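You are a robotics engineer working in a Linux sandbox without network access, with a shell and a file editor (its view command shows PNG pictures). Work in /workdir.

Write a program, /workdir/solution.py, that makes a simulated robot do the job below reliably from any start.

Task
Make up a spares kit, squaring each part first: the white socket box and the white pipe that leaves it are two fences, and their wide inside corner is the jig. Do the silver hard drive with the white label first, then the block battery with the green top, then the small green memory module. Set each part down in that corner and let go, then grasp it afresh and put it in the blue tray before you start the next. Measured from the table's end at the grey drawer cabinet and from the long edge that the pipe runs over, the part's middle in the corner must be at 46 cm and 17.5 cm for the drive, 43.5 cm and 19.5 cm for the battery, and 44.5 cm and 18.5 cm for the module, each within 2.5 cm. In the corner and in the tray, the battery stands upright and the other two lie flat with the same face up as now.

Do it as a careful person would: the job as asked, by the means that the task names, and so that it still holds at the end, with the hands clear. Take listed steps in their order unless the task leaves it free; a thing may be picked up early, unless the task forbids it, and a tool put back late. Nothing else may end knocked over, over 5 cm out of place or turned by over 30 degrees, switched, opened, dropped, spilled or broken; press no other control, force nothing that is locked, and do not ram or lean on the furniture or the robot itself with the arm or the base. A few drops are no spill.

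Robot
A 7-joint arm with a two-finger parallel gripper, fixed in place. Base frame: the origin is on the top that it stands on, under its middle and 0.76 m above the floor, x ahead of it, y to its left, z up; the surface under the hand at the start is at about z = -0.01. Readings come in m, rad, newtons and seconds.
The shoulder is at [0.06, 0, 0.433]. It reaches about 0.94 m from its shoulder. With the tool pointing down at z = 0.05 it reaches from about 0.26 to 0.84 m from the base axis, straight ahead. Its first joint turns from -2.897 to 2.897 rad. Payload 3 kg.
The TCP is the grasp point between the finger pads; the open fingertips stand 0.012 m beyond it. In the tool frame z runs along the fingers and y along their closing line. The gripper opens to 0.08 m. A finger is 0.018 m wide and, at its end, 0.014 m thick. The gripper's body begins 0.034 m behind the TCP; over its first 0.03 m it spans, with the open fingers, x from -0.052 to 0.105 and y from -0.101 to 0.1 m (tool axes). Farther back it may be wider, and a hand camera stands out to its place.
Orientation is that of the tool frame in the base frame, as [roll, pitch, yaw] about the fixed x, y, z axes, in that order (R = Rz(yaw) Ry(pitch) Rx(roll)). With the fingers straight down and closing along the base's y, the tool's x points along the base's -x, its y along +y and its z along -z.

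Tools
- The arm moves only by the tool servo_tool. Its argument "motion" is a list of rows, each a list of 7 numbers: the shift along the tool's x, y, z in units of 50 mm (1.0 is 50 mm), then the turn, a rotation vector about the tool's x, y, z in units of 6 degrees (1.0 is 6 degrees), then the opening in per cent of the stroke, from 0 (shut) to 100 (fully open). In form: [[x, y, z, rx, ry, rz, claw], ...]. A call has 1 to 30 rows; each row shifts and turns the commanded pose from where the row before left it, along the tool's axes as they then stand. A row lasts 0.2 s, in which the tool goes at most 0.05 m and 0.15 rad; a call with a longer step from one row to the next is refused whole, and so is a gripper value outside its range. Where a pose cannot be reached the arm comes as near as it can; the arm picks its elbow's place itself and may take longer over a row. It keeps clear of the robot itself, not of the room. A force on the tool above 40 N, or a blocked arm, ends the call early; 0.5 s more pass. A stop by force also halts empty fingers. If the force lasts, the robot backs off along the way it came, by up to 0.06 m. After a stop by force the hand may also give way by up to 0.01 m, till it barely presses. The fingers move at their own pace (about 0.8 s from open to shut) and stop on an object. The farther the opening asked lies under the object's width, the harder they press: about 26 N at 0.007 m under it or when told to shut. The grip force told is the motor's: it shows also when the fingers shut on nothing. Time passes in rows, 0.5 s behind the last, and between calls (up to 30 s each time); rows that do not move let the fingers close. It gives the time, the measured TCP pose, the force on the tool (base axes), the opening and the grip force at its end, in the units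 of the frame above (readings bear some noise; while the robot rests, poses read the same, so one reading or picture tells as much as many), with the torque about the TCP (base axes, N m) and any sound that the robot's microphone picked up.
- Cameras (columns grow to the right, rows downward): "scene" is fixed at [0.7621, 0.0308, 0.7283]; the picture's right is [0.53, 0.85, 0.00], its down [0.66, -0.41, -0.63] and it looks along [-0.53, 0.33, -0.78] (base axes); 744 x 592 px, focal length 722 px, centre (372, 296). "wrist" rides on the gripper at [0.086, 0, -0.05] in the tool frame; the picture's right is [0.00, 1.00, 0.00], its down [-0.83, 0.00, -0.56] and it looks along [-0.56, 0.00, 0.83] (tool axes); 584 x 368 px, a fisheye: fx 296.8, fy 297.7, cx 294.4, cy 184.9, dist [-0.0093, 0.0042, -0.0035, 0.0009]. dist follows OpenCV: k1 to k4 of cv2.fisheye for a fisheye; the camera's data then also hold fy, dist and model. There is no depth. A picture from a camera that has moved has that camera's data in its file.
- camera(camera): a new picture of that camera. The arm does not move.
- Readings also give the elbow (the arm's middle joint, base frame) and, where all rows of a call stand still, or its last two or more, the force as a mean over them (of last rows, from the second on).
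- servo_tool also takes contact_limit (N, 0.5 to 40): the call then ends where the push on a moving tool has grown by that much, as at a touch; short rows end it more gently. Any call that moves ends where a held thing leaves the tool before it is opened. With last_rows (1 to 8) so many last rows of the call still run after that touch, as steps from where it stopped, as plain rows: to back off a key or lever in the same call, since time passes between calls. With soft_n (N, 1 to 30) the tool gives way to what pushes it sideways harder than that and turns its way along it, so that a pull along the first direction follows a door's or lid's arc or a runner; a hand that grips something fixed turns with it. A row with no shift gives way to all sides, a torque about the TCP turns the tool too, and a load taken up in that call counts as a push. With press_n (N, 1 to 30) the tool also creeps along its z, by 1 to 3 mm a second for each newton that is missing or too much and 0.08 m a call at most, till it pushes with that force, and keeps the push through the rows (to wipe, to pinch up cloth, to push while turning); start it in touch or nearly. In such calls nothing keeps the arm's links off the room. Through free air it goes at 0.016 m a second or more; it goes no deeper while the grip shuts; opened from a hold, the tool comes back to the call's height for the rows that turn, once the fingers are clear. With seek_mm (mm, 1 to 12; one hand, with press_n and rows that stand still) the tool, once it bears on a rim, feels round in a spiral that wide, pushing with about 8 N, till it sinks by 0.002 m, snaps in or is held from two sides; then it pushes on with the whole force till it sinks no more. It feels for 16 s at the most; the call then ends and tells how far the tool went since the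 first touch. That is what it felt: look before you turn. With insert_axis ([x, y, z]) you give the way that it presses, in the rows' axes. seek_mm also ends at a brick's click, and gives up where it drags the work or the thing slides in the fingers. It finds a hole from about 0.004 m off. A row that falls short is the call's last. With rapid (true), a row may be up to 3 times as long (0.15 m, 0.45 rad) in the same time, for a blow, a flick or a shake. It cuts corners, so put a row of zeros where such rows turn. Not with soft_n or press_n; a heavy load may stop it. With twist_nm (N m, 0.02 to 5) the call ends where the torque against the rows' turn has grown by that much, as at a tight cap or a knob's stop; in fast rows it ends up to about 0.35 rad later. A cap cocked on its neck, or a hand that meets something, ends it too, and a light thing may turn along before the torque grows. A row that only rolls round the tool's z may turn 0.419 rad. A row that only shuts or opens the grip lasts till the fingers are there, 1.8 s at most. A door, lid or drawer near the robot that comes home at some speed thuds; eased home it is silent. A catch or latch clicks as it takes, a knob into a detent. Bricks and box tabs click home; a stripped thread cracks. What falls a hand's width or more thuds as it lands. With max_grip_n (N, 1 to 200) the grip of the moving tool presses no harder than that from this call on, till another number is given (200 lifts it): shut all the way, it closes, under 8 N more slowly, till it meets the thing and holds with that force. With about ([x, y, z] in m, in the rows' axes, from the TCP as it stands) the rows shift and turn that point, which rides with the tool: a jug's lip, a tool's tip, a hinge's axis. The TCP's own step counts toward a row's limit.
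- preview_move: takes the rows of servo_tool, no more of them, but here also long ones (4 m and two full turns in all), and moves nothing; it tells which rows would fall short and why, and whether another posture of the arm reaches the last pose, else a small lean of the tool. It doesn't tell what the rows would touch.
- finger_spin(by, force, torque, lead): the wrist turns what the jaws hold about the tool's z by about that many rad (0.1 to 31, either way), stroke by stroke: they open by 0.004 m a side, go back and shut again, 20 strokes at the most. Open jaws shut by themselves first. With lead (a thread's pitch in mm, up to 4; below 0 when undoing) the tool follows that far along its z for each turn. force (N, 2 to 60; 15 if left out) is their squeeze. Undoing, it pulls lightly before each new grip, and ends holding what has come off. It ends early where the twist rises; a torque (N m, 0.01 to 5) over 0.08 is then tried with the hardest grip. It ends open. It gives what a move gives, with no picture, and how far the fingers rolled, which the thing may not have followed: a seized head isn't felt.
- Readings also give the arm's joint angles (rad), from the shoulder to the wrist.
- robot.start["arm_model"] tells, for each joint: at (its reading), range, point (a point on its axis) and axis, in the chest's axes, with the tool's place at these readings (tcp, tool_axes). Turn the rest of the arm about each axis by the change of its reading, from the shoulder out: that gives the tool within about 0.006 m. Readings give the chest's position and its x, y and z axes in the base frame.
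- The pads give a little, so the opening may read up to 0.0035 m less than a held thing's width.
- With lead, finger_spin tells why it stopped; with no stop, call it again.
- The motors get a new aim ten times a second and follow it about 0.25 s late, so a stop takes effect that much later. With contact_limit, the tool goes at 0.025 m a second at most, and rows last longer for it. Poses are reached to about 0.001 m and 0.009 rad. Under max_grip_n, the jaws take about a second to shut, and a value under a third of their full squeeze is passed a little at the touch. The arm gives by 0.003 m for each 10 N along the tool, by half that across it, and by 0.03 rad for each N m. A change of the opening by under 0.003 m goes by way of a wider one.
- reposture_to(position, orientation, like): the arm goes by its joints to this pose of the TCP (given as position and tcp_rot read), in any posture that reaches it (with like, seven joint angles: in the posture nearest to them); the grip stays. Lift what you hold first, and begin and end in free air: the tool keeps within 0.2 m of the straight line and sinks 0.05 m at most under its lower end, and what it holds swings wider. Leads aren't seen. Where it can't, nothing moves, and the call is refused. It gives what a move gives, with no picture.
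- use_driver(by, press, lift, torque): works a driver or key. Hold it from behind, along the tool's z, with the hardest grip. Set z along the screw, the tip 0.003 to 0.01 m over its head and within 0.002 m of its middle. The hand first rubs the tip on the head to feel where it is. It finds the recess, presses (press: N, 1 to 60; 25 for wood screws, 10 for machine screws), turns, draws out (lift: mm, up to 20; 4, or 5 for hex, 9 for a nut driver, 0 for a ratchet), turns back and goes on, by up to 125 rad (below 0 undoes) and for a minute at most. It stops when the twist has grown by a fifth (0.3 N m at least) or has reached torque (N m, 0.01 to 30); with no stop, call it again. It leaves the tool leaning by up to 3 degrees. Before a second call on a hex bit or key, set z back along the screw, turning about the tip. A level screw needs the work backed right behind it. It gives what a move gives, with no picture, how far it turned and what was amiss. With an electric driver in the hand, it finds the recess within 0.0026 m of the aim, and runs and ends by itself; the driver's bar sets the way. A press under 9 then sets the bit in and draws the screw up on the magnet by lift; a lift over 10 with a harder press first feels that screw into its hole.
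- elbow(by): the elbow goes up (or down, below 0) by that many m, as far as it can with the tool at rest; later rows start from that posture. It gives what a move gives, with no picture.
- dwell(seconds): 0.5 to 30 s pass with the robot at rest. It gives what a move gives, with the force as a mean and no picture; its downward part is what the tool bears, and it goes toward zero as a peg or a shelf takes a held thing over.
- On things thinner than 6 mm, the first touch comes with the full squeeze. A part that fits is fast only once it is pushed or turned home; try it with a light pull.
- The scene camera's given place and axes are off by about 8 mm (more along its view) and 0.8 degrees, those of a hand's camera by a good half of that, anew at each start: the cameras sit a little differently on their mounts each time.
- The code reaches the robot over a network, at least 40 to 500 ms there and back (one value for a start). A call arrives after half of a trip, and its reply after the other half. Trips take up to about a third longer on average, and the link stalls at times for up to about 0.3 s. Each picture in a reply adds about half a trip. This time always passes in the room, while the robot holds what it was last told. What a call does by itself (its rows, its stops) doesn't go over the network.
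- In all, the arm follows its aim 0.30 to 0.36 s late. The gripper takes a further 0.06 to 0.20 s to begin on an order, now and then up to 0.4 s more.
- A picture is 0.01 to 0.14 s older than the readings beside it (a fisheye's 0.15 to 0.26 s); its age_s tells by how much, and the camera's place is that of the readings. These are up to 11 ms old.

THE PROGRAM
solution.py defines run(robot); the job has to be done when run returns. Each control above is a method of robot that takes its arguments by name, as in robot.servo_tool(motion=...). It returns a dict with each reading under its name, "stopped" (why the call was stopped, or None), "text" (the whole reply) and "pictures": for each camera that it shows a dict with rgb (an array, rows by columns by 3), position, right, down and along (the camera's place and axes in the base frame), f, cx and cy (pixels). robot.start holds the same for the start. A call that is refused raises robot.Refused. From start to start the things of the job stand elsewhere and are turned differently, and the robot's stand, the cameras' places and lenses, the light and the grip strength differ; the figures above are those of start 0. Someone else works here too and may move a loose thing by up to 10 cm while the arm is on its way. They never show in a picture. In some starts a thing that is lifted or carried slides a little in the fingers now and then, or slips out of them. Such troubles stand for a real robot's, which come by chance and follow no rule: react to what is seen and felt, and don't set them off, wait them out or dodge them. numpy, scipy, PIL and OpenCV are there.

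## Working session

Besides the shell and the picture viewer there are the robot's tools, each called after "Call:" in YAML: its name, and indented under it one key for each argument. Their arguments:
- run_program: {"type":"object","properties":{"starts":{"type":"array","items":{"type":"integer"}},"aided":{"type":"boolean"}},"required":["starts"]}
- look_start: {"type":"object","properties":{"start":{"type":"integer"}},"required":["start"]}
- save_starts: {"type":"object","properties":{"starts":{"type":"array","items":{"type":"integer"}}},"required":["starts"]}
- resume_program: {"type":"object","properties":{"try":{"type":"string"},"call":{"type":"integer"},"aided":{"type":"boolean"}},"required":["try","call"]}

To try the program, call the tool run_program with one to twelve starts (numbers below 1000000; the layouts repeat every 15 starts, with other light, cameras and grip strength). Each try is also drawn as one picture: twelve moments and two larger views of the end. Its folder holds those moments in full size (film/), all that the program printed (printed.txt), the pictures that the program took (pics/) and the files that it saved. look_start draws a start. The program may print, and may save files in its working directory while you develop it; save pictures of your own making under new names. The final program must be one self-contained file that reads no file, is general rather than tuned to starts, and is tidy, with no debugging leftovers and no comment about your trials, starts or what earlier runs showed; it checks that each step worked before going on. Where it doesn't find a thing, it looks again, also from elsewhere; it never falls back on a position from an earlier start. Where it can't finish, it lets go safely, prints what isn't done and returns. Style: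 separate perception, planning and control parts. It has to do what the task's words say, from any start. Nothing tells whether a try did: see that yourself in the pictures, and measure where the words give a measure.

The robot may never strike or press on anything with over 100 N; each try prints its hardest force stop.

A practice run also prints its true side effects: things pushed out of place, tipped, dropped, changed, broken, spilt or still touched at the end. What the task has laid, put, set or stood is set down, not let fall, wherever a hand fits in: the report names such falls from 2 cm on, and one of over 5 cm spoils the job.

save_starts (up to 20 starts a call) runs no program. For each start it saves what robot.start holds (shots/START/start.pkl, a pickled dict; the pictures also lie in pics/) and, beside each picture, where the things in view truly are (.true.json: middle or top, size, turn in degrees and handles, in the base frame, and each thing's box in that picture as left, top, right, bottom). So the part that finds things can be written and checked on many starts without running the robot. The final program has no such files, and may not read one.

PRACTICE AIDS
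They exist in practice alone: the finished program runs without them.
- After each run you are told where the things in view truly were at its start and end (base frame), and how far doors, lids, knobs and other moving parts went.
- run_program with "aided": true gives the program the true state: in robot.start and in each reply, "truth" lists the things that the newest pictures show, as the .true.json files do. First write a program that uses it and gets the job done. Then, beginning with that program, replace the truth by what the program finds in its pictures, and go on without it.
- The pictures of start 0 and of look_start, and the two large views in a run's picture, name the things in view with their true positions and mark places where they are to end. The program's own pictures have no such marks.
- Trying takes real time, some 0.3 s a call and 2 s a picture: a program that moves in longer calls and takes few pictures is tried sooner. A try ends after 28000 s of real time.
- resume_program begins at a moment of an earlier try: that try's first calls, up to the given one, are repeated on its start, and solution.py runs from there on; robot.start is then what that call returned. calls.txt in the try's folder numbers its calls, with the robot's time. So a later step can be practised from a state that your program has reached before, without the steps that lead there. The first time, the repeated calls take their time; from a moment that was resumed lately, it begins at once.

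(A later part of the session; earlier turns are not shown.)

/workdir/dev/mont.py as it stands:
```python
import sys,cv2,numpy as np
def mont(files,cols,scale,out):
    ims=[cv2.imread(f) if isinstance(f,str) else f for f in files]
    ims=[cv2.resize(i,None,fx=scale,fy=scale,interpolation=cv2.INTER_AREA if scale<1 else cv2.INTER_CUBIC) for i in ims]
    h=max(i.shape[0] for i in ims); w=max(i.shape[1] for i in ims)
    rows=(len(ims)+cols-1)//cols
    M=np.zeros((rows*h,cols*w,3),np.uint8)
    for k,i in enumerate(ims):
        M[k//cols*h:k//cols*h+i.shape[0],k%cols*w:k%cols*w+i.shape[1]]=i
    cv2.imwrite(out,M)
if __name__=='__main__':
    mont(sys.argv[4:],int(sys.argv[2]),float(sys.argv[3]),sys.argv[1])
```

```bash
cd /workdir; ls -R runs/003_start0 | head -60; head -c 7000 runs/003_start0/printed.txt; head -20 runs/003_start0/calls.txt | cut -c1-200; python3 dev/mont.py dev/m1.png 3 1 $(ls runs/003_start0/pics/*wrist.png | head -13 | tail -12)
```

```text
runs/003_start0:
calls.txt
film
film.png
pics
printed.txt
solution.py
views.pkl

runs/003_start0/film:
00_0s.png
01_6s.png
02_11s.png
03_18s.png
04_25s.png
05_31s.png
06_44s.png
07_44s.png
08_49s.png
09_55s.png
10_55s.png
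11_57s.png

runs/003_start0/pics:
000_scene.json
000_scene.png
000_wrist.json
000_wrist.png
002_wrist.json
002_wrist.png
005_wrist.json
005_wrist.png
007_wrist.json
007_wrist.png
010_wrist.json
010_wrist.png
012_wrist.json
012_wrist.png
015_wrist.json
015_wrist.png
017_wrist.json
017_wrist.png
020_wrist.json
020_wrist.png
022_wrist.json
022_wrist.png
024_wrist.json
024_wrist.png
027_wrist.json
027_wrist.png
029_wrist.json
029_wrist.png
038_wrist.json
038_wrist.png
039_scene.json
039_scene.png
049_wrist.json
049_wrist.png
050_scene.json
050_scene.png
['Refused', 'start']
go [0.3709 0.3926 0.27  ] err [ 0.3  0.1 -1. ] [ 0.0036  0.004  -0.0022] 2.0 None [0.4, -0.3, -0.9] 0.08 [] [0.932, 0.12, -0.03, 2.388, 0.0, 0.639, 0.115]
time: 2.0
position: [0.3712, 0.3927, 0.269]
tcp_rot: [-3.138, -0.004, -2.354]
wrist_force: [0.4, -0.3, -0.9]
wrist_torque: [0.03, 0.01, -0.03]
finger_gap: 0.08
grasp_force: 0.1
joint angles: [0.932, 0.12, -0.03, 2.388, 0.0, 0.639, 0.115]
elbow: [0.1327, 0.0921, 0.7374]
joints allow a turn about the tool's z of: [1.92, -3.84]
chest position: [0.0, -0.0, 0.4329]
chest axes: [[1.0, 0.0, 0.0], [0.0, 1.0, 0.0], [0.0, 0.0, 1.0]]
dict_keys(['stopped', 'text', 'time', 'position', 'tcp_rot', 'wrist_force', 'wrist_torque', 'finger_gap', 'grasp_force', 'joint angles', 'elbow', "joints allow a turn about the tool's z of", 'chest position', 'chest axes', 'truth', 'pictures'])
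taken
dict_keys(['stopped', 'text', 'taken', 'truth', 'pictures'])
go [0.3709 0.3926 0.27  ] err [0.8 0.6 0.9] [ 0.0016 -0.002   0.0036] 5.6 None [0.1, 0.5, 1.1] 0.08 [] [0.792, 0.117, 0.106, 2.388, -0.017, 0.635, -1.442]
go [0.3709 0.3926 0.27  ] err [-1.  -0.6  0.7] [ 0.0016 -0.     -0.0001] 8.9 None [-0.2, 0.2, -0.2] 0.08 [] [0.67, 0.115, 0.229, 2.395, -0.042, 0.635, -2.822]
go [0.576  0.3855 0.21  ] err [0.3 0.3 0.8] [ 0.0016 -0.     -0.0001] 11.2 None [0.0, 0.8, 0.6] 0.08 [] [0.588, 0.578, 0.056, 1.847, -0.044, 0.719, -3.082]
go [0.576  0.3855 0.21  ] err [-0.5 -0.  -0.7] [ 0.0036 -0.     -0.0004] 14.3 None [-0.5, -0.4, 1.5] 0.08 [] [0.82, 0.586, -0.19, 1.85, 0.161, 0.716, -1.817]
go [0.576  0.3855 0.21  ] err [ 0.2  0.1 -0.6] [ 0.0036  0.001  -0.0002] 17.8 None [-0.1, 0.7, -0.7] 0.08 [] [1.087, 0.648, -0.483, 1.831, 0.41, 0.764, -0.398]
go [0.6255 0.3784 0.11  ] err [0.6 0.5 0.3] [0.0036 0.002  0.0006] 21.4 None [-0.4, 0.4, 0.2] 0.08 [] [0.696, 0.876, -0.119, 1.621, 0.15, 0.649, -1.854]
go [0.3992 0.3219 0.11  ] err [-0.3  0.2  0.7] [0.0006 0.002  0.0004] 24.7 None [0.0, -1.2, -0.3] 0.08 [] [1.189, 0.518, -0.323, 2.417, 0.611, 0.278, -0.614]
go [0.3992 0.3219 0.05  ] err [-0.1 -1.6  1.1] [0.0006 0.002  0.0004] 26.3 None [-0.5, 0.1, 0.4] 0.08 [] [1.065, 0.686, -0.182, 2.335, 0.719, 0.175, -0.714]
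go [0.3744 0.2264 0.11  ] err [ 2.9 -0.5 -0.4] [-0.0086 -0.003  -0.0051] 28.2 None [-0.2, -0.2, 0.0] 0.08 [] [0.855, 0.398, -0.117, 2.662, 0.559, 0.103, -1.297]
go [0.2754 0.2759 0.09  ] err [-3.8  0.7 -0.9] [ 0.0056 -0.002   0.0034] 30.7 None [-0.3, 0.7, 0.2] 0.08 [] [1.138, 0.457, 0.0, 2.688, 1.028, -0.005, -0.464]
go [0.2754 0.4739 0.14  ] err [ 0.6 -1.   1.2] [-0.0036 -0.007  -0.0032] 33.0 None [0.0, -0.3, -0.4] 0.08 [] [1.63, 0.527, -0.424, 2.283, 0.536, 0.417, -0.024]
go [0.6891 0.3855 0.14  ] err [ 0.3 -1.7 -2.1] [-0.0006 -0.002   0.0036] 36.5 None [-0.8, -0.3, 0.0] 0.08 [] [0.667, 0.99, -0.162, 1.318, 0.183, 0.85, -1.897]
go [0.6891 0.3855 0.02  ] err [0.9 0.8 0.5] [-0.0036  0.005  -0.0034] 37.9 None [0.6, -0.1, 0.4] 0.08 [] [0.651, 1.278, -0.148, 1.105, 0.195, 0.775, -1.892]
go [0.69   0.3863 0.0205] err [-0.4  0.5  0.4] [0. 0. 0.] 39.0 None [-0.3, 0.7, 1.0] 0.08 [] [0.653, 1.274, -0.148, 1.108, 0.195, 0.773, -1.892]
go [0.6896 0.3868 0.0209] err [0. 0. 0.] [0. 0. 0.] 40.0 None [-0.2, -0.2, 0.2] 0.08 [] [0.653, 1.274, -0.148, 1.108, 0.195, 0.773, -1.892]
go [0.6896 0.3868 0.0209] err [0. 0. 0.] [0. 0. 0.] 41.1 None [0.4, 0.1, 0.2] 0.08 [] [0.653, 1.274, -0.148, 1.108, 0.195, 0.773, -1.892]
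go [ 0.6891  0.3855 -0.01  ] err [-0.8  1.2 12.6] [-0.0036  0.003  -0.0034] 44.0 stopped in row 12: the force on the tool changed by as much as was asked; the commanded pose now lies on the row's line, as far along as the tool got [0.8, 0.4, 0.3] 0.08 [] [0.646, 1.325, -0.141, 1.065, 0.19, 0.766, -1.888]
time: 44.0
position: [0.6883, 0.3867, 0.0026]
tcp_rot: [3.138, -0.003, -0.782]
wrist_force: [0.8, 0.4, 0.3]
wrist_torque: [0.0, -0.03, 0.03]
finger_gap: 0.08
grasp_force: 0.1
joint angles: [0.646, 1.325, -0.141, 1.065, 0.19, 0.766, -1.888]
elbow: [0.3276, 0.1873, 0.4324]
joints allow a turn about the tool's z of: [4.189, -1.92]
chest position: [0.0, -0.0, 0.4329]
chest axes: [[1.0, 0.0, 0.0], [0.0, 1.0, 0.0], [0.0, 0.0, 1.0]]
stopped in row 12: the force on the tool changed by as much as was asked; the commanded pose now lies on the row's line, as far along as the tool got
go [0.6883 0.3867 0.0026] err [0. 0. 0.] [-0.     0.002  0.   ] 45.2 None [-1.0, -0.2, 1.0] 0.08 [] [0.646, 1.325, -0.141, 1.065, 0.19, 0.766, -1.887]
go [0.6883 0.3867 0.0026] err [0. 0. 0.] [0. 0. 0.] 46.3 None [0.4, 0.3, -0.3] 0.08 [] [0.646, 1.325, -0.141, 1.065, 0.19, 0.766, -1.887]
go [0.6883 0.3867 0.0026] err [0. 0. 0.] [0. 0. 0.] 47.3 None [0.0, -0.5, 0.1] 0.08 [] [0.646, 1.325, -0.141, 1.065, 0.19, 0.766, -1.888]
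go [0.6883 0.3867 0.0036] err [0. 0. 0.] [0. 0. 0.] 48.4 None [0.4, 0.0, -0.4] 0.08 [] [0.646, 1.321, -0.141, 1.066, 0.19, 0.766, -1.887]
go [0.6883 0.3867 0.0046] err [ 0.2 -0.1  0.8] [0. 0. 0.] 49.4 None [-0.7, -0.6, 0.0] 0.08 [] [0.646, 1.316, -0.141, 1.073, 0.19, 0.766, -1.888]
go [0.6885 0.3866 0.0154] err [ 0.6 -0.8 -0.6] [ 0.002 -0.005  0.005] 51.3 None [0.1, 0.7, 0.1] 0.0 [] [0.642, 1.288, -0.138, 1.1, 0.192, 0.768, -1.888]
go [ 0.6891  0.3855 -0.01  ] err [-0.7 -0.  12.4] [-0.0016 -0.      0.0016] 54.9 stopped in row 15: the force on the tool changed by as much as was asked; the commanded pose now lies on the row's line, as far along as the tool got [-1.3, 1.1, 0.5] 0.0 [] [0.639, 1.321, -0.133, 1.07, 0.188, 0.763, -1.887]
time: 54.9
position: [0.6884, 0.3855, 0.0024]
tcp_rot: [3.14, 0.0, -0.787]
wrist_force: [-1.3, 1.1, 0.5]
wrist_torque: [-0.06, -0.04, -0.01]
finger_gap: 0.0
grasp_force: 18.2
joint angles: [0.639, 1.321, -0.133, 1.07, 0.188, 0.763, -1.887]
elbow: [0.3288, 0.1835, 0.4295]
joints allow a turn about the tool's z of: [4.189, -2.094]
chest position: [0.0, -0.0, 0.4329]
chest axes: [[1.0, 0.0, 0.0], [0.0, 1.0, 0.0], [0.0, 0.0, 1.0]]
stopped in row 15: the force on the tool changed by as much as was asked; the commanded pose now lies on the row's line, as far along as the tool got
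go [0.6884 0.3855 0.1024] err [ 0.9  0.1 -1.2] [0.0052 0.     0.    ] 56.5 None [0.4, 0.5, 0.5] 0.0797 [] [0.646, 1.066, -0.131, 1.276, 0.161, 0.806, -1.883]
1 2.0 s servo_tool
2 2.1 s camera
3 5.6 s servo_tool
4 5.6 s camera
5 8.9 s servo_tool
6 8.9 s camera
7 11.2 s servo_tool
8 11.3 s camera
9 14.3 s servo_tool
10 14.4 s camera
11 17.8 s servo_tool
12 17.9 s camera
13 21.4 s servo_tool
14 21.5 s camera
15 24.7 s servo_tool
16 24.8 s camera
17 26.3 s servo_tool
18 26.3 s camera
19 28.2 s servo_tool
20 28.2 s camera
```

View /workdir/dev/m1.png

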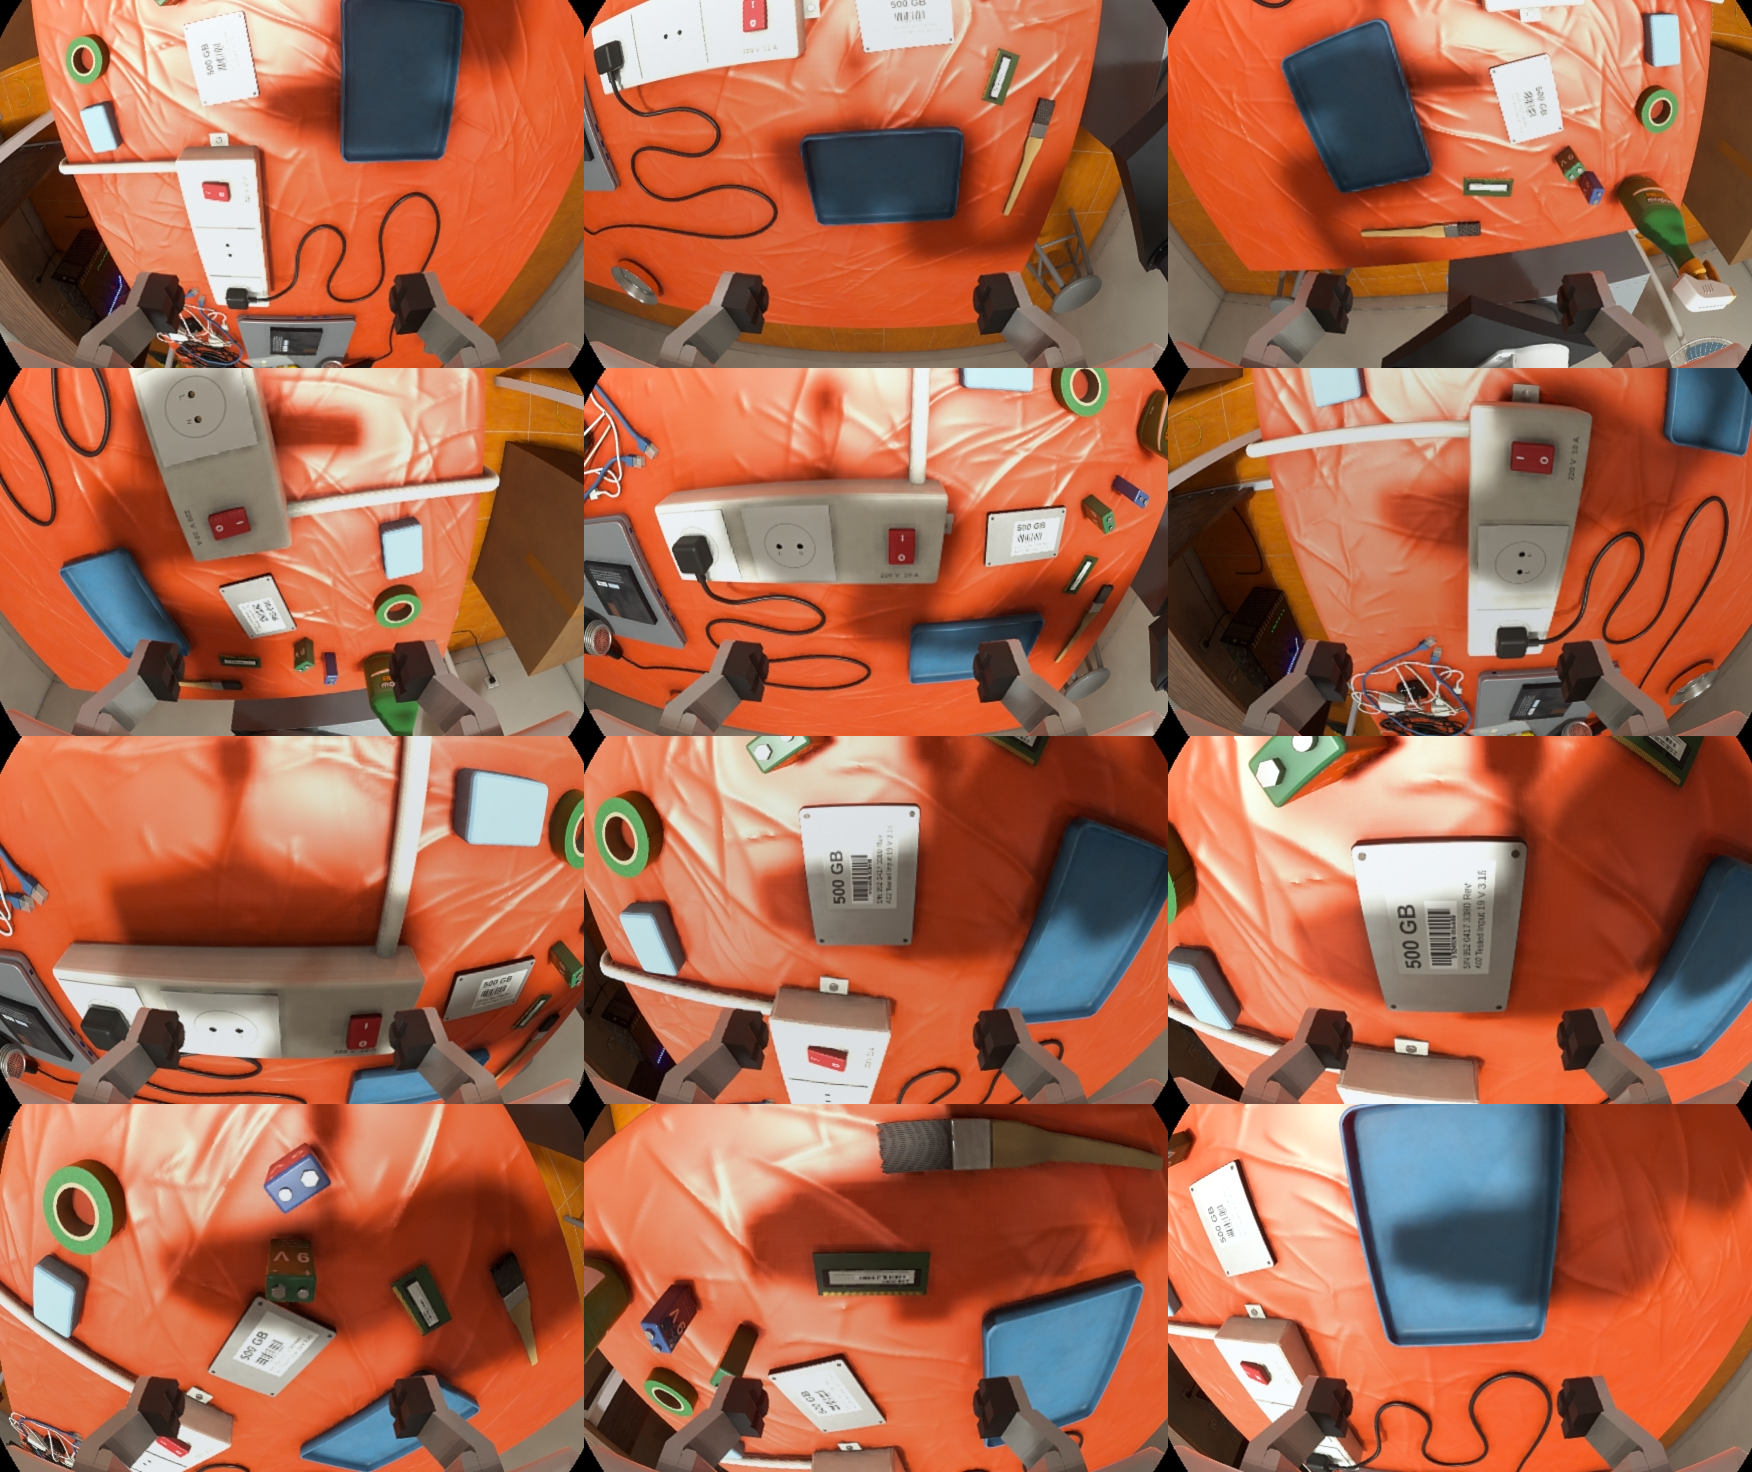

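View /workdir/runs/003_start0/film.png

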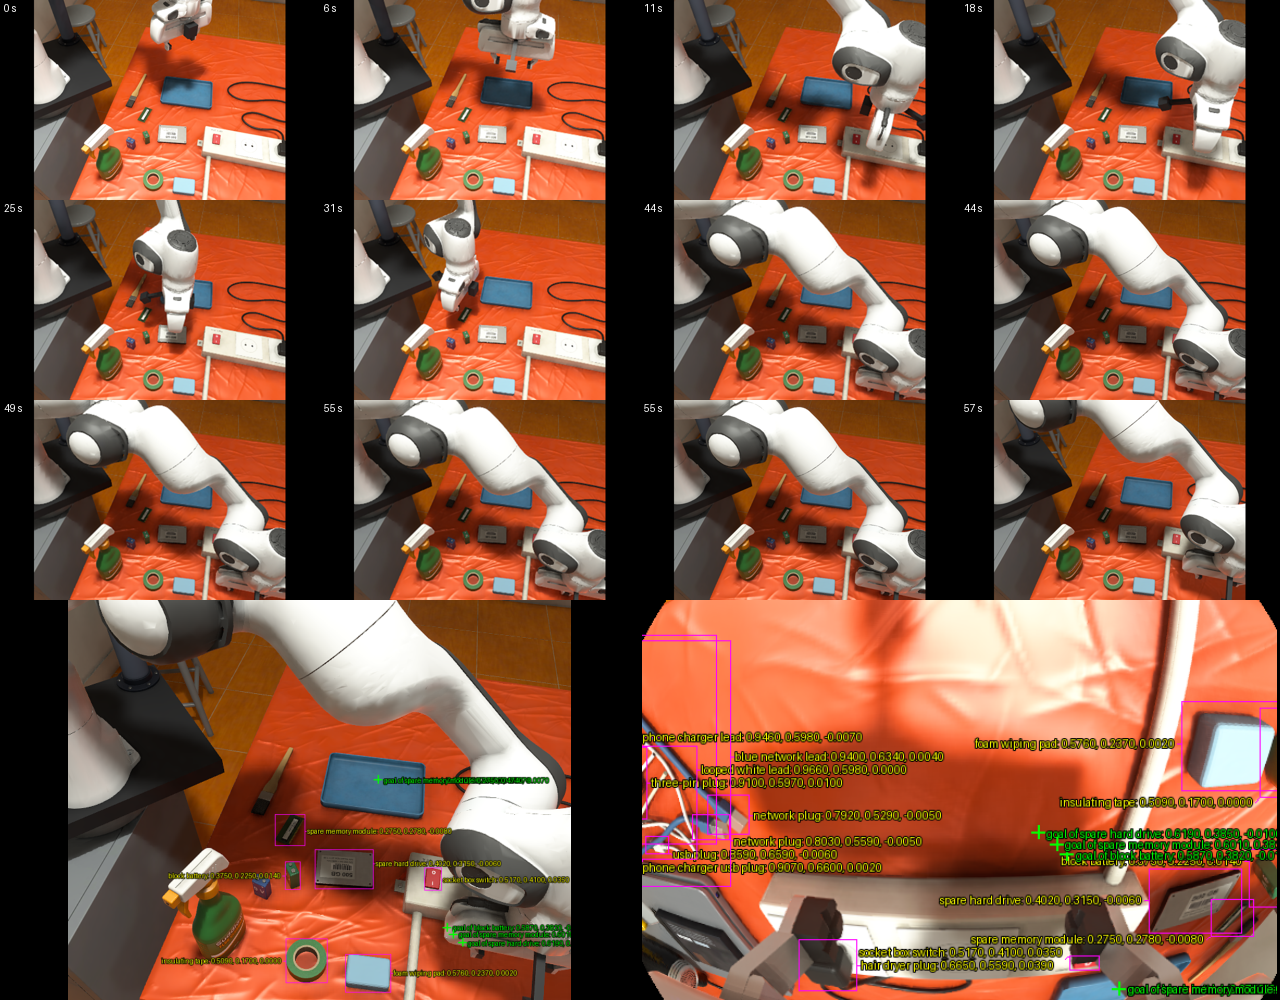

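```bash
cd /workdir; python3 -c "
import pickle,numpy as np
from scipy.spatial.transform import Rotation as Rot
np.set_printoptions(precision=4,suppress=True)
for s in range(20):
    d=pickle.load(open(f'shots/{s}/start.pkl','rb')); w=d['pictures']['wrist']
    R=Rot.from_euler('xyz',d['tcp_rot']).as_matrix()
    print(s,R.T@(w['position']-d['position']),R.T@w['along'],R.T@w['right'],w['f'],w['fy'],w['cx'],w['cy'],w['dist'],w['rgb'].shape,d['pictures']['scene']['rgb'].shape,list(d['pictures']['scene'])[7:])
v=pickle.load(open('runs/003_start0/views.pkl','rb')); print({k:x for k,x in v[0].items() if k not in('truth','pictures')})
"; python3 dev/mont.py dev/m2.png 4 0.75 shots/{0,1,2,3,4,5,6,7,8,9,10,11,12,13,14,15}/pics/000_wrist.png
```

```text
0 [ 0.0864  0.     -0.0507] [-0.5615  0.0005  0.8274] [-0.0002  1.     -0.0007] 296.8 297.7 294.4 184.9 [-0.0093  0.0042 -0.0035  0.0009] (368, 584, 3) (592, 744, 3) ['age_s', 'rgb']
1 [ 0.0861 -0.0003 -0.0505] [-0.5638  0.      0.826 ] [0.0007 1.     0.0004] 296.8 297.7 294.4 184.9 [-0.0093  0.0042 -0.0035  0.0009] (368, 584, 3) (592, 744, 3) ['age_s', 'rgb']
2 [ 0.0864 -0.0001 -0.0507] [-0.5631 -0.0005  0.8263] [0.     1.     0.0007] 296.8 297.7 294.4 184.9 [-0.0093  0.0042 -0.0035  0.0009] (368, 584, 3) (592, 744, 3) ['age_s', 'rgb']
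3 [ 0.0864  0.     -0.0504] [-0.562   0.0003  0.8272] [-0.0012  1.     -0.0011] 296.8 297.7 294.4 184.9 [-0.0093  0.0042 -0.0035  0.0009] (368, 584, 3) (592, 744, 3) ['age_s', 'rgb']
4 [ 0.0859  0.0001 -0.0506] [-0.5626  0.0004  0.8267] [0.0007 1.     0.    ] 296.8 297.7 294.4 184.9 [-0.0093  0.0042 -0.0035  0.0009] (368, 584, 3) (592, 744, 3) ['age_s', 'rgb']
5 [ 0.0862 -0.0003 -0.0507] [-0.5631 -0.0001  0.8264] [0.0005 1.     0.0004] 296.8 297.7 294.4 184.9 [-0.0093  0.0042 -0.0035  0.0009] (368, 584, 3) (592, 744, 3) ['age_s', 'rgb']
6 [ 0.0861 -0.     -0.0504] [-0.5624  0.0002  0.8268] [0.001  1.     0.0004] 296.8 297.7 294.4 184.9 [-0.0093  0.0042 -0.0035  0.0009] (368, 584, 3) (592, 744, 3) ['age_s', 'rgb']
7 [ 0.0864 -0.0004 -0.0502] [-0.5641  0.0002  0.8257] [-0.0004  1.     -0.0006] 296.8 297.7 294.4 184.9 [-0.0093  0.0042 -0.0035  0.0009] (368, 584, 3) (592, 744, 3) ['age_s', 'rgb']
8 [ 0.0864 -0.0003 -0.0507] [-0.5622  0.0018  0.8269] [ 0.0017  1.     -0.001 ] 296.8 297.7 294.4 184.9 [-0.0093  0.0042 -0.0035  0.0009] (368, 584, 3) (592, 744, 3) ['age_s', 'rgb']
9 [ 0.0864  0.0004 -0.0506] [-0.5616  0.0005  0.8274] [ 0.0002  1.     -0.0004] 296.8 297.7 294.4 184.9 [-0.0093  0.0042 -0.0035  0.0009] (368, 584, 3) (592, 744, 3) ['age_s', 'rgb']
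10 [ 0.086  -0.     -0.0505] [-0.5631 -0.0002  0.8263] [0.0019 1.     0.0015] 296.8 297.7 294.4 184.9 [-0.0093  0.0042 -0.0035  0.0009] (368, 584, 3) (592, 744, 3) ['age_s', 'rgb']
11 [ 0.0866 -0.0001 -0.0501] [-0.5623 -0.0006  0.8269] [0.0009 1.     0.0013] 296.8 297.7 294.4 184.9 [-0.0093  0.0042 -0.0035  0.0009] (368, 584, 3) (592, 744, 3) ['age_s', 'rgb']
12 [ 0.0862 -0.0003 -0.0503] [-0.5632 -0.0011  0.8263] [-0.0007  1.      0.0007] 296.8 297.7 294.4 184.9 [-0.0093  0.0042 -0.0035  0.0009] (368, 584, 3) (592, 744, 3) ['age_s', 'rgb']
13 [ 0.0864 -0.0001 -0.0506] [-0.5621 -0.0001  0.8271] [-0.0011  1.     -0.0006] 296.8 297.7 294.4 184.9 [-0.0093  0.0042 -0.0035  0.0009] (368, 584, 3) (592, 744, 3) ['age_s', 'rgb']
14 [ 0.0857 -0.0002 -0.0505] [-0.5622  0.0012  0.827 ] [-0.0011  1.     -0.0022] 296.8 297.7 294.4 184.9 [-0.0093  0.0042 -0.0035  0.0009] (368, 584, 3) (592, 744, 3) ['age_s', 'rgb']
15 [ 0.0864  0.0004 -0.0502] [-0.5618 -0.0008  0.8273] [-0.0014  1.     -0.0001] 296.8 297.7 294.4 184.9 [-0.0093  0.0042 -0.0035  0.0009] (368, 584, 3) (592, 744, 3) ['age_s', 'rgb']
16 [ 0.0864 -0.0003 -0.0507] [-0.5627  0.0013  0.8266] [ 0.0014  1.     -0.0006] 296.8 297.7 294.4 184.9 [-0.0093  0.0042 -0.0035  0.0009] (368, 584, 3) (592, 744, 3) ['age_s', 'rgb']
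17 [ 0.086  -0.0003 -0.0506] [-0.5636  0.0001  0.826 ] [-0.0001  1.     -0.0002] 296.8 297.7 294.4 184.9 [-0.0093  0.0042 -0.0035  0.0009] (368, 584, 3) (592, 744, 3) ['age_s', 'rgb']
18 [ 0.0862  0.0007 -0.0504] [-0.5617  0.0006  0.8274] [0.0016 1.     0.0004] 296.8 297.7 294.4 184.9 [-0.0093  0.0042 -0.0035  0.0009] (368, 584, 3) (592, 744, 3) ['age_s', 'rgb']
19 [ 0.0859 -0.0002 -0.0504] [-0.5624  0.0002  0.8269] [-0.001  1.    -0.001] 296.8 297.7 294.4 184.9 [-0.0093  0.0042 -0.0035  0.0009] (368, 584, 3) (592, 744, 3) ['age_s', 'rgb']
{'stopped': None, 'text': 'taken', 'taken': ''}
```

View /workdir/dev/m2.png

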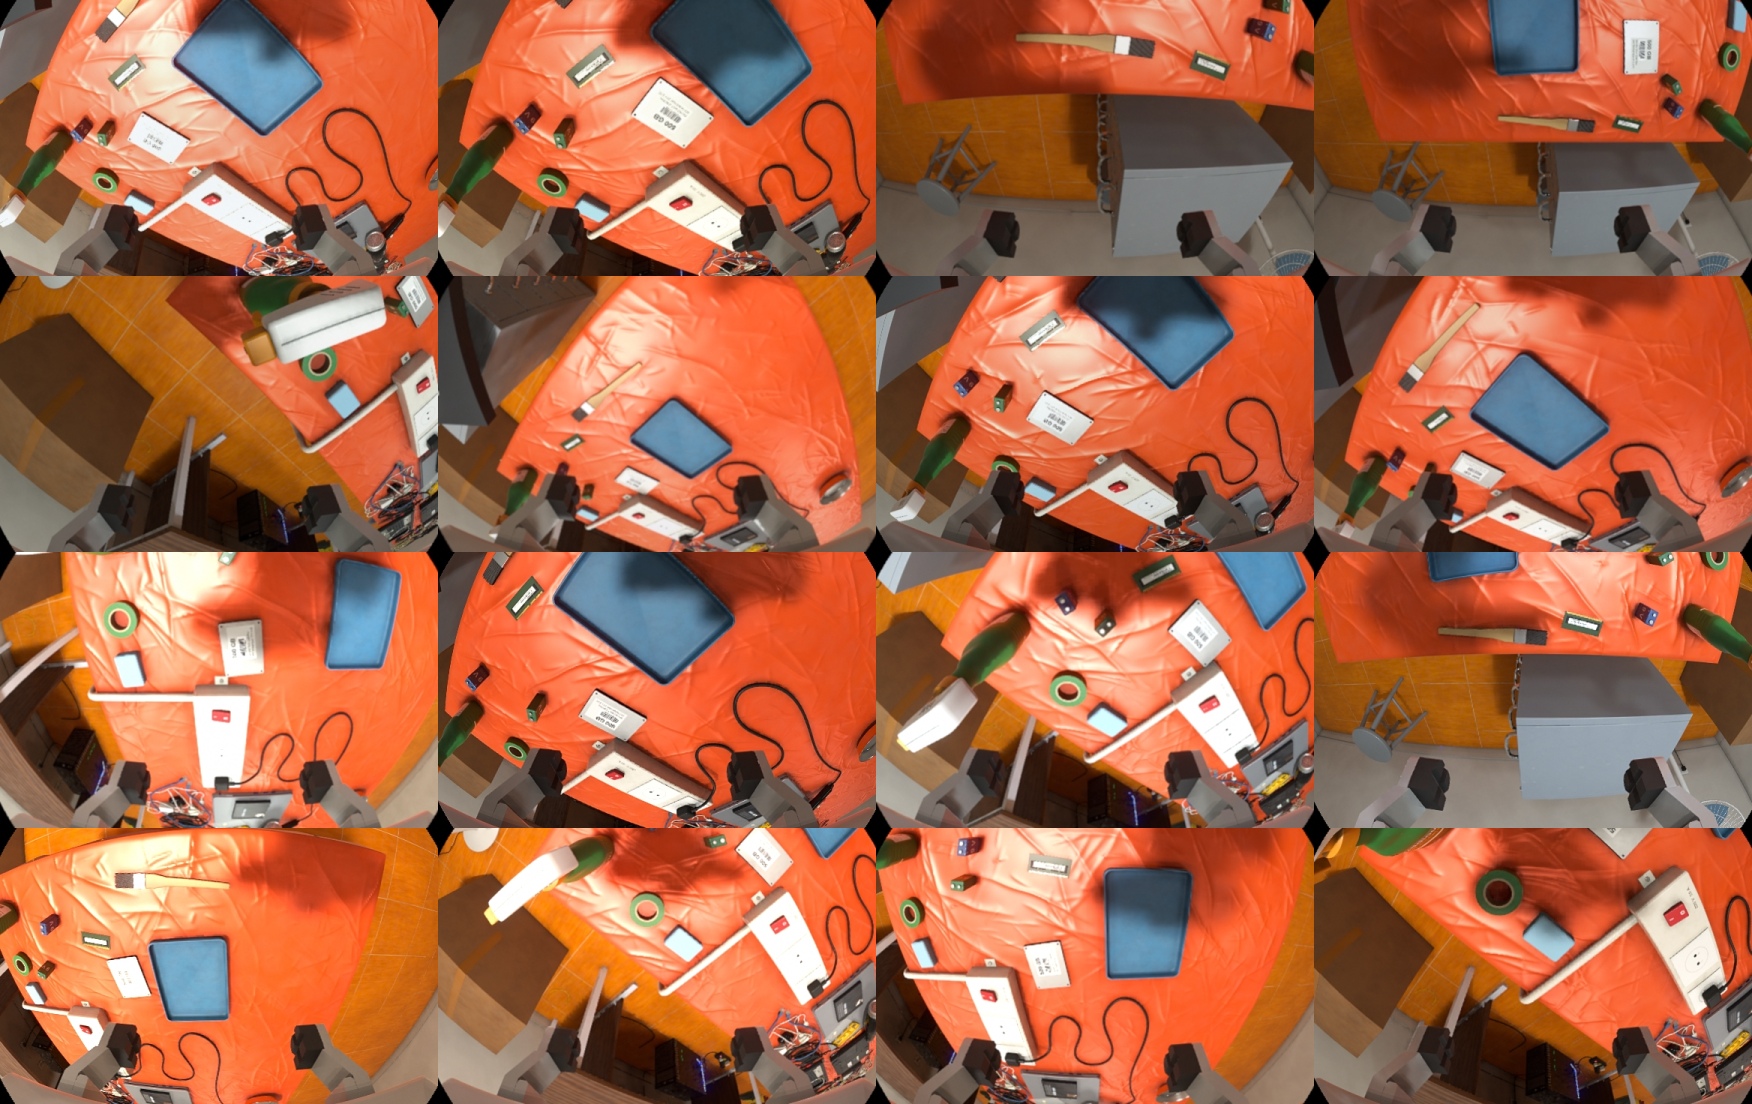

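```bash
cd /workdir; cat > dev/cal.py <<'E'
import numpy as np, cv2, pickle, itertools, time
from scipy.spatial.transform import Rotation as Rot
from scipy.optimize import least_squares
np.set_printoptions(precision=4,suppress=True)
class View:
    def __init__(s,pic):
        s.rgb=np.ascontiguousarray(pic['rgb']); s.p0=np.array(pic['position'],float)
        s.R0=Rot.from_matrix(np.column_stack([pic['right'],pic['down'],pic['along']])).as_matrix()
        s.f=np.array([pic['f'],pic.get('fy',pic['f'])]); s.c=np.array([pic['cx'],pic['cy']]); s.fish=pic.get('model')=='fisheye'
        s.k=np.array(pic.get('dist',[0,0,0,0])); s.mount(np.zeros(6))
    def mount(s,d):
        s.p=s.p0+s.R0@d[:3]; s.R=s.R0@Rot.from_rotvec(d[3:6]).as_matrix()
    def project(s,P):
        q=(P-s.p)@s.R
        if not s.fish: return q[...,:2]/np.maximum(q[...,2:],1e-6)*s.f+s.c
        r=np.hypot(q[...,0],q[...,1])+1e-12; t=np.arctan2(r,q[...,2]); t2=t*t
        td=t*(1+t2*(s.k[0]+t2*(s.k[1]+t2*(s.k[2]+t2*s.k[3]))))
        return q[...,:2]*(td/r)[...,None]*s.f+s.c
    def local(s,px):
        m=(np.asarray(px,float)-s.c)/s.f; td=np.linalg.norm(m,axis=-1)+1e-12
        if s.fish:
            t=td.copy()
            for _ in range(5):
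                t2=t*t; t=td/(1+t2*(s.k[0]+t2*(s.k[1]+t2*(s.k[2]+t2*s.k[3]))))
        else: t=np.arctan(td)
        return np.concatenate([m*(np.sin(t)/td)[...,None],np.cos(t)[...,None]],-1)
    def rays(s,px): return s.local(px)@s.R.T
    def sample(s,P,img=None):
        px=s.project(P).astype(np.float32)
        return cv2.remap(s.rgb if img is None else img,px[...,0],px[...,1],cv2.INTER_CUBIC)
def calibrate(views,c,z):
    g=np.arange(-.35,.35,.001); G=np.stack([*np.meshgrid(c[0]+g,c[1]+g),np.full((len(g),len(g)),z)],-1)
    sift=cv2.SIFT_create(1500,contrastThreshold=0.02); F=[]
    for v in views:
        o=v.sample(G); m=np.full(v.rgb.shape[:2],255,np.uint8); m[255:]=0
        mm=cv2.erode(v.sample(G,m),np.ones((9,9)))
        k,d=sift.detectAndCompute(cv2.cvtColor(o,cv2.COLOR_RGB2GRAY),mm)
        xy=np.array([a.pt for a in k])*.001+c+g[0]
        F.append((xy,d,v.local(v.project(np.c_[xy,np.full(len(xy),z)]))))
    I=[];J=[];A=[];B=[]
    for i,j in itertools.combinations(range(len(views)),2):
        gate=(np.linalg.norm(F[i][0][:,None]-F[j][0][None],axis=2)<.06).astype(np.uint8)
        for m in cv2.BFMatcher().knnMatch(F[i][1],F[j][1],2,mask=gate):
            if len(m)==2 and m[0].distance<.6*m[1].distance and m[0].distance<220:
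                I.append(i);J.append(j);A.append(F[i][2][m[0].queryIdx]);B.append(F[j][2][m[0].trainIdx])
    I,J,A,B=map(np.array,(I,J,A,B)); print(len(I))
    P0=np.array([v.p0 for v in views]);R0=np.array([v.R0 for v in views])
    def tri(d):
        P=P0+R0@d[:3];R=R0@Rot.from_rotvec(d[3:]).as_matrix()
        a=np.einsum('nij,nj->ni',R[I],A);b=np.einsum('nij,nj->ni',R[J],B);base=P[J]-P[I]
        n=np.cross(a,b);nn=(n*n).sum(1)
        s=(np.cross(base,b)*n).sum(1)/nn;t=(np.cross(base,a)*n).sum(1)/nn
        e=(base*n).sum(1)/np.sqrt((np.cross(base,a)**2).sum(1)+(np.cross(base,b)**2).sum(1))*297
        return e,(P[I]+a*s[:,None]+P[J]+b*t[:,None])/2,np.sqrt(nn)
    d=np.zeros(6)
    for sc in (4,1,.4):
        r=least_squares(lambda d:np.r_[tri(d)[0],d/np.r_[[.004]*3,[.008]*3]*.3],d,loss='cauchy',f_scale=sc,x_scale=.001); d=r.x
    e,X,ang=tri(d); print(d*1000,np.median(abs(e)),np.median(abs(tri(d*0)[0])),np.sqrt(np.diag(np.linalg.inv(r.jac.T@r.jac)))*400)
    ok=(abs(e)<.7)&(ang>.25); h,b=np.histogram(X[ok,2],np.arange(-.02,.05,.001)); print([(round(x*1000),int(y)) for x,y in zip(b,h) if y>3])
    return d
if __name__=='__main__':
    D=pickle.load(open('runs/003_start0/views.pkl','rb')); V=[View(d['pictures']['wrist']) for d in D if 'wrist' in d['pictures']]
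    t=time.time(); calibrate(V[:6],np.array([.42,.36]),-.01); print(time.time()-t)
    calibrate(V[6:12],np.array([.42,.36]),-.01)
    d=calibrate(V[:12],np.array([.42,.36]),-.01); np.save('dev/d003.npy',d)
E
python3 dev/cal.py
```

```text
266
[ 3.3993 -2.4772 -1.9075 -7.4008  3.0889  8.7731] 0.7426799876325232 4.075094710496446 [0.2475 3.7681 5.4639 1.2855 0.8375 0.9493]
[(-13, 5), (-12, 8), (-11, 7), (-10, 6), (-9, 6), (-8, 8), (-6, 7), (-5, 5), (-4, 4), (30, 18), (40, 4)]
1.060427188873291
73
[ 2.6001 -2.1635 -2.0147 -6.0441 11.1953  4.0086] 2.5538171697749084 2.7476014482585396 [1.4587 3.8898 5.4611 2.4674 3.3983 1.6214]
[]
510
[ 3.4215 -3.1763 -1.3015 -8.3489  3.6839  7.1226] 1.4016375048313376 4.054407743479731 [0.2361 3.5536 5.0995 0.965  0.765  0.6997]
[(-13, 7), (-12, 19), (-11, 9), (-10, 4), (-9, 10), (-8, 7), (-6, 23), (-5, 12), (-4, 4), (6, 4), (29, 13), (30, 6), (40, 4)]
```

```bash
cd /workdir; cat > dev/ortho.py <<'E'
from cal import *
from mont import mont
D=pickle.load(open('runs/003_start0/views.pkl','rb')); V=[View(d['pictures']['wrist']) for d in D if 'wrist' in d['pictures']]
ims=[V[6].rgb[:,:,::-1],V[12].rgb[:,:,::-1],V[11].rgb[:,:,::-1],V[13].rgb[:,:,::-1]]
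mont(ims,2,1.5,'dev/m1.png')
E
python3 dev/ortho.py
```

```text
(no output)
```

View /workdir/dev/m1.png

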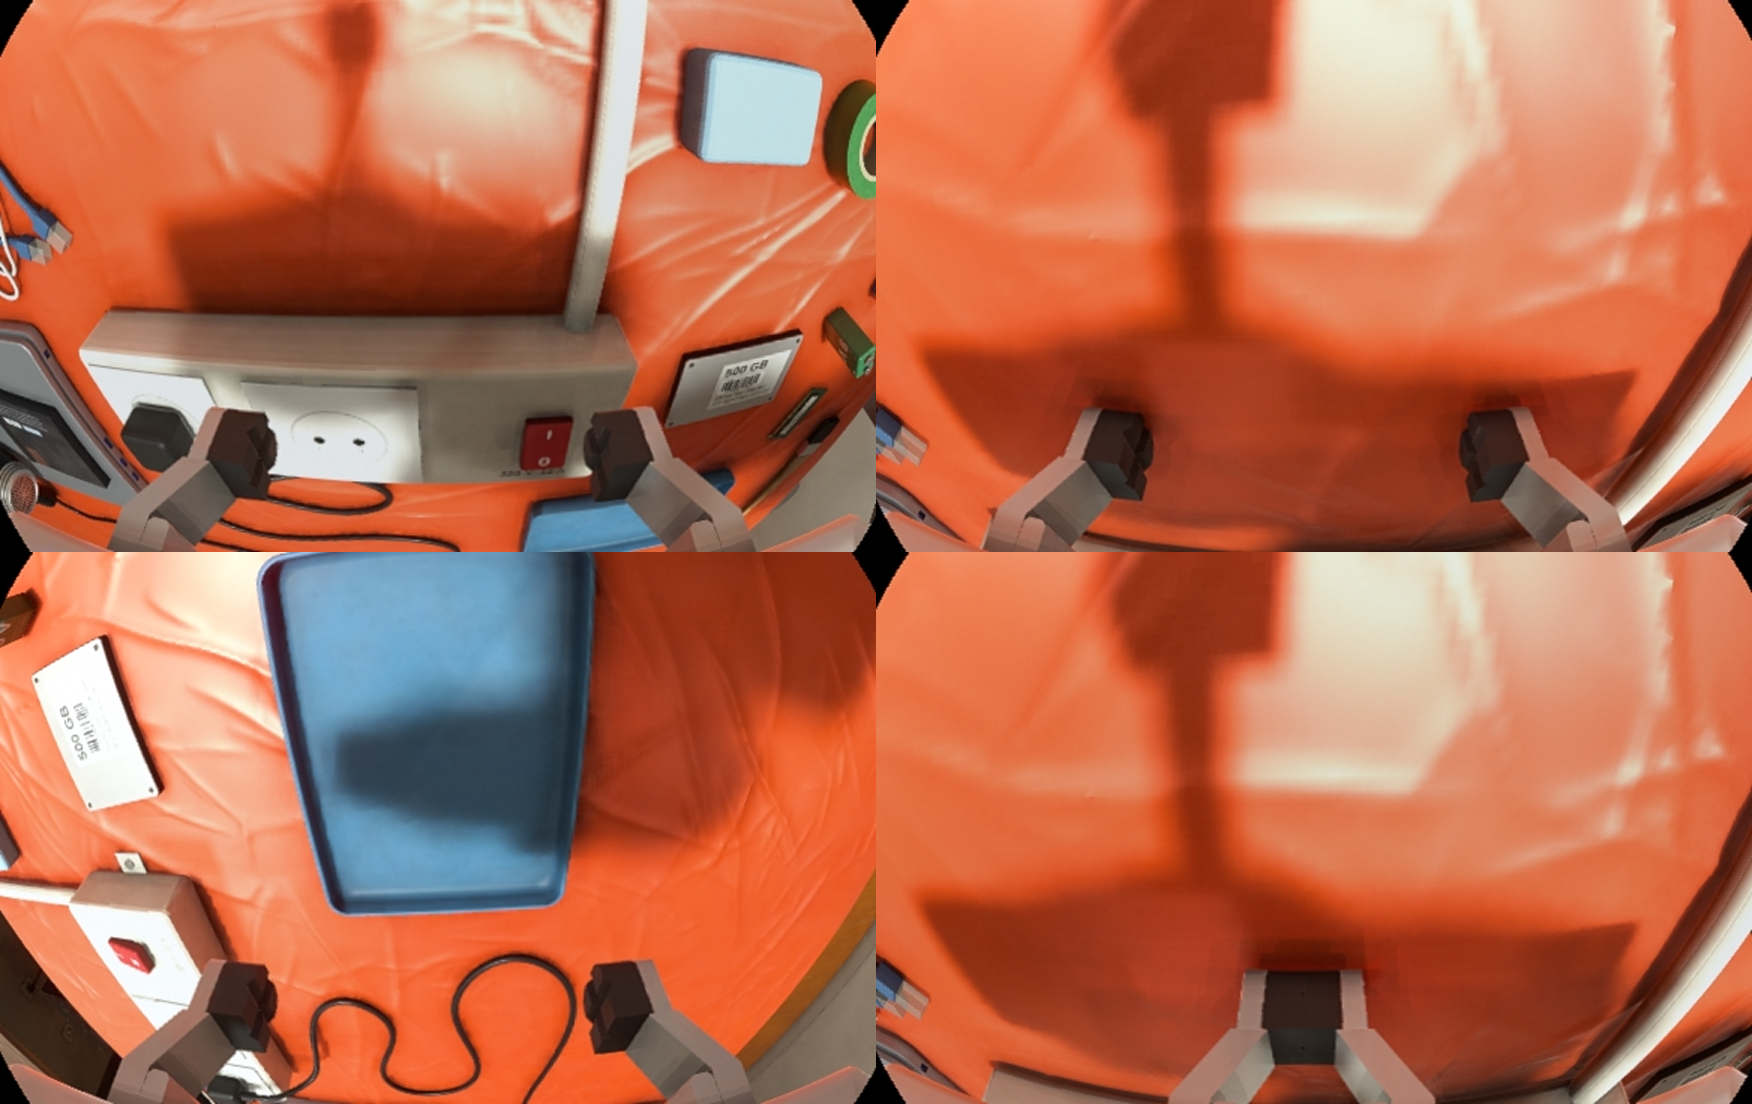

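```bash
cd /workdir; cat > dev/fit.py <<'E'
from cal import *
from mont import mont
def slab(x0,x1,y0,y1,z0,z1,r=0.,taper=0.):
    out=[]
    for z,t in((z0,taper),(z1,0)):
        for k,(cx,cy) in enumerate([(x1-r-t,y1-r-t),(x0+r+t,y1-r-t),(x0+r+t,y0+r+t),(x1-r-t,y0+r+t)]):
            for a in np.radians(k*90+np.array([0,30,60,90])): out.append([cx+r*np.cos(a),cy+r*np.sin(a),z])
    return np.array(out)
def rod(x,z,r,y0,y1):
    a=np.radians(np.arange(0,360,15)); return np.array([[x+r*np.cos(t),y,z+r*np.sin(t)] for y in(y0,y1) for t in a])
def place(V,x,y,z,yaw): return V@Rot.from_euler('z',yaw).as_matrix().T+[x,y,z]
def feat(v,kind):
    r,g,b=np.moveaxis(v.rgb.astype(np.float32),2,0)
    return {'grey':np.minimum(np.minimum(r,g),b)-np.maximum(np.maximum(r,g),b),'green':g-np.maximum(r,b),'blue':b-r}[kind]
def edges(v,W,kind,reach):
    q=((W-v.p)[:,:2]/(v.p[2]-W[:,2:])).astype(np.float32); h=cv2.convexHull(q,returnPoints=False)[:,0]
    px=v.project(W); A=[];B=[];T=[]
    for a,b in zip(h,np.roll(h,-1)):
        n=int(np.linalg.norm(px[a]-px[b])/3)
        if n>=2: A+=[a]*n;B+=[b]*n;T+=list((np.arange(n)+.5)/n)
    if not A: return None
    A,B,T=np.array(A),np.array(B),np.array(T)[:,None]
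    X=W[A]*(1-T)+W[B]*T; p=v.project(X); t=v.project(X+1e-3*(W[B]-W[A]))-p; t/=np.linalg.norm(t,axis=1)[:,None]
    n=np.c_[t[:,1],-t[:,0]]; n*=np.sign(((p-v.project(X+1e-3*(W.mean(0)-X)))*n).sum(1))[:,None]
    s=np.arange(-reach-1.5,reach+1.6,.5); S=(p[:,None]+n[:,None]*s[None,:,None]).astype(np.float32)
    f=cv2.GaussianBlur(feat(v,kind),(0,0),.8); f[262:]=np.nan
    pr=cv2.remap(f,S[...,0],S[...,1],cv2.INTER_LINEAR,borderValue=np.nan)
    g=pr[:,:-4]-pr[:,4:]; s=s[2:-2]; ok=np.isfinite(g).all(1); g=np.nan_to_num(g)
    k=g[:,1:-1].argmax(1)+1; i=np.arange(len(k)); a,b,c=g[i,k-1],g[i,k],g[i,k+1]
    ok&=(b>15)&(b>=a)&(b>=c); off=s[k]+.25*(a-c)/np.minimum(a-2*b+c,-1e-6)
    return A[ok],B[ok],T[ok],n[ok],(p+n*off[:,None])[ok]
def solve(V,P,free,model,reaches=(14,8,4,2.5,2.5)):
    for reach in reaches:
        def setm(P):
            for v in V: v.mount(np.array([P['m%d'%i] for i in range(6)]))
        setm(P); M=model(P); E=[(v,j,e) for v in V for j,(W,k) in enumerate(M) if (e:=edges(v,W,k,reach)) is not None and len(e[0])]
        def res(x,split=False):
            Q=dict(P,**dict(zip(free,x))); setm(Q); M=model(Q)
            r=[((v.project(M[j][0][A]*(1-T)+M[j][0][B]*T)-q)*n).sum(1)+Q['bias']*1000 for v,j,(A,B,T,n,q) in E]
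            return r if split else np.concatenate(r)
        r=least_squares(res,[P[k] for k in free],loss='cauchy',f_scale=reach/5,x_scale=.001,max_nfev=15); P=dict(P,**dict(zip(free,r.x)))
        rr=res(r.x,True); print(reach,[round(float(np.median(abs(np.concatenate([a for a,e in zip(rr,E) if e[1]==j])))),2) for j in range(len(M))])
    print({k:round(float(P[k])*1000,1) for k in free}); return P,E
if __name__=='__main__':
    D=pickle.load(open('runs/003_start0/views.pkl','rb')); V=[View(d['pictures']['wrist']) for d in D if 'wrist' in d['pictures']][:12]
    d=np.load('dev/d003.npy'); P={'m%d'%i:d[i] for i in range(6)}
    P.update(bias=0,dx=.402,dy=.315,da=0,mx=.275,my=.278,ma=0,tx=.275,ty=.474,ta=0,tl=.1,tw=.07,tt=.002,u0=.355,u1=.655,v0=.21,v1=.31,bh=.04,pu=.38,pz=.01,pr=.008)
    def model(P):
        T=lambda W:place(W,.4204,-.0529,-.01,np.pi/4); r=np.radians
        return [(place(slab(-.05,.05,-.035,.035,0,.007,.002),P['dx'],P['dy'],-.01,r(-127)+P['da']),'grey'),
        (place(slab(-.015,.015,-.034,.034,0,.002),P['mx'],P['my'],-.01,r(-147)+P['ma']),'green'),
        (place(slab(-P['tl'],P['tl'],-P['tw'],P['tw'],0,.018,.012,P['tt']),P['tx'],P['ty'],-.01,r(-132)+P['ta']),'blue'),
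        (T(slab(P['u0'],P['u1'],P['v0'],P['v1'],0,P['bh'],.005)),'grey'),(T(rod(P['pu'],P['pz'],P['pr'],.02,.19)),'grey')]
    P,E=solve(V,P,list(P),model)
    ims=[]
    for v in [V[i] for i in (0,3,4,7)]:
        im=cv2.resize(v.rgb[:,:,::-1],None,fx=1.5,fy=1.5)
        M=model(P)
        for w,j,(A,B,T,n,q) in E:
            if w is v:
                for a in v.project(M[j][0][A]*(1-T)+M[j][0][B]*T): cv2.circle(im,tuple(np.round((a+.5)*1.5-.5).astype(int).tolist()),1,(0,255,0),-1)
        T=lambda W:place(W,.4204,-.0529,-.01,np.pi/4); s=np.linspace(0,.8,60)
        for a in v.project(T(np.r_[np.c_[s,s*0-.005,s*0],np.c_[s*0-.01,s,s*0]])): cv2.circle(im,tuple(np.round((a+.5)*1.5-.5).astype(int).tolist()),1,(255,255,0),-1)
        ims.append(im)
    mont(ims,2,1,'dev/m1.png')
E
python3 dev/fit.py
```

```text
14 [0.41, 0.3, 0.36, 0.47, 0.46]
8 [0.35, 0.28, 0.35, 0.39, 0.36]
4 [0.33, 0.25, 0.31, 0.33, 0.27]
2.5 [0.31, 0.27, 0.3, 0.29, 0.24]
2.5 [0.31, 0.26, 0.29, 0.29, 0.25]
{'m0': 3.5, 'm1': -1.9, 'm2': -2.4, 'm3': -7.3, 'm4': 3.7, 'm5': 5.6, 'bias': -0.5, 'dx': 401.8, 'dy': 315.0, 'da': 2.1, 'mx': 274.5, 'my': 278.2, 'ma': -2.1, 'tx': 274.3, 'ty': 474.5, 'ta': -0.5, 'tl': 100.5, 'tw': 70.0, 'tt': 1.7, 'u0': 355.0, 'u1': 655.5, 'v0': 210.0, 'v1': 309.9, 'bh': 39.3, 'pu': 379.9, 'pz': 9.3, 'pr': 8.0}
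```

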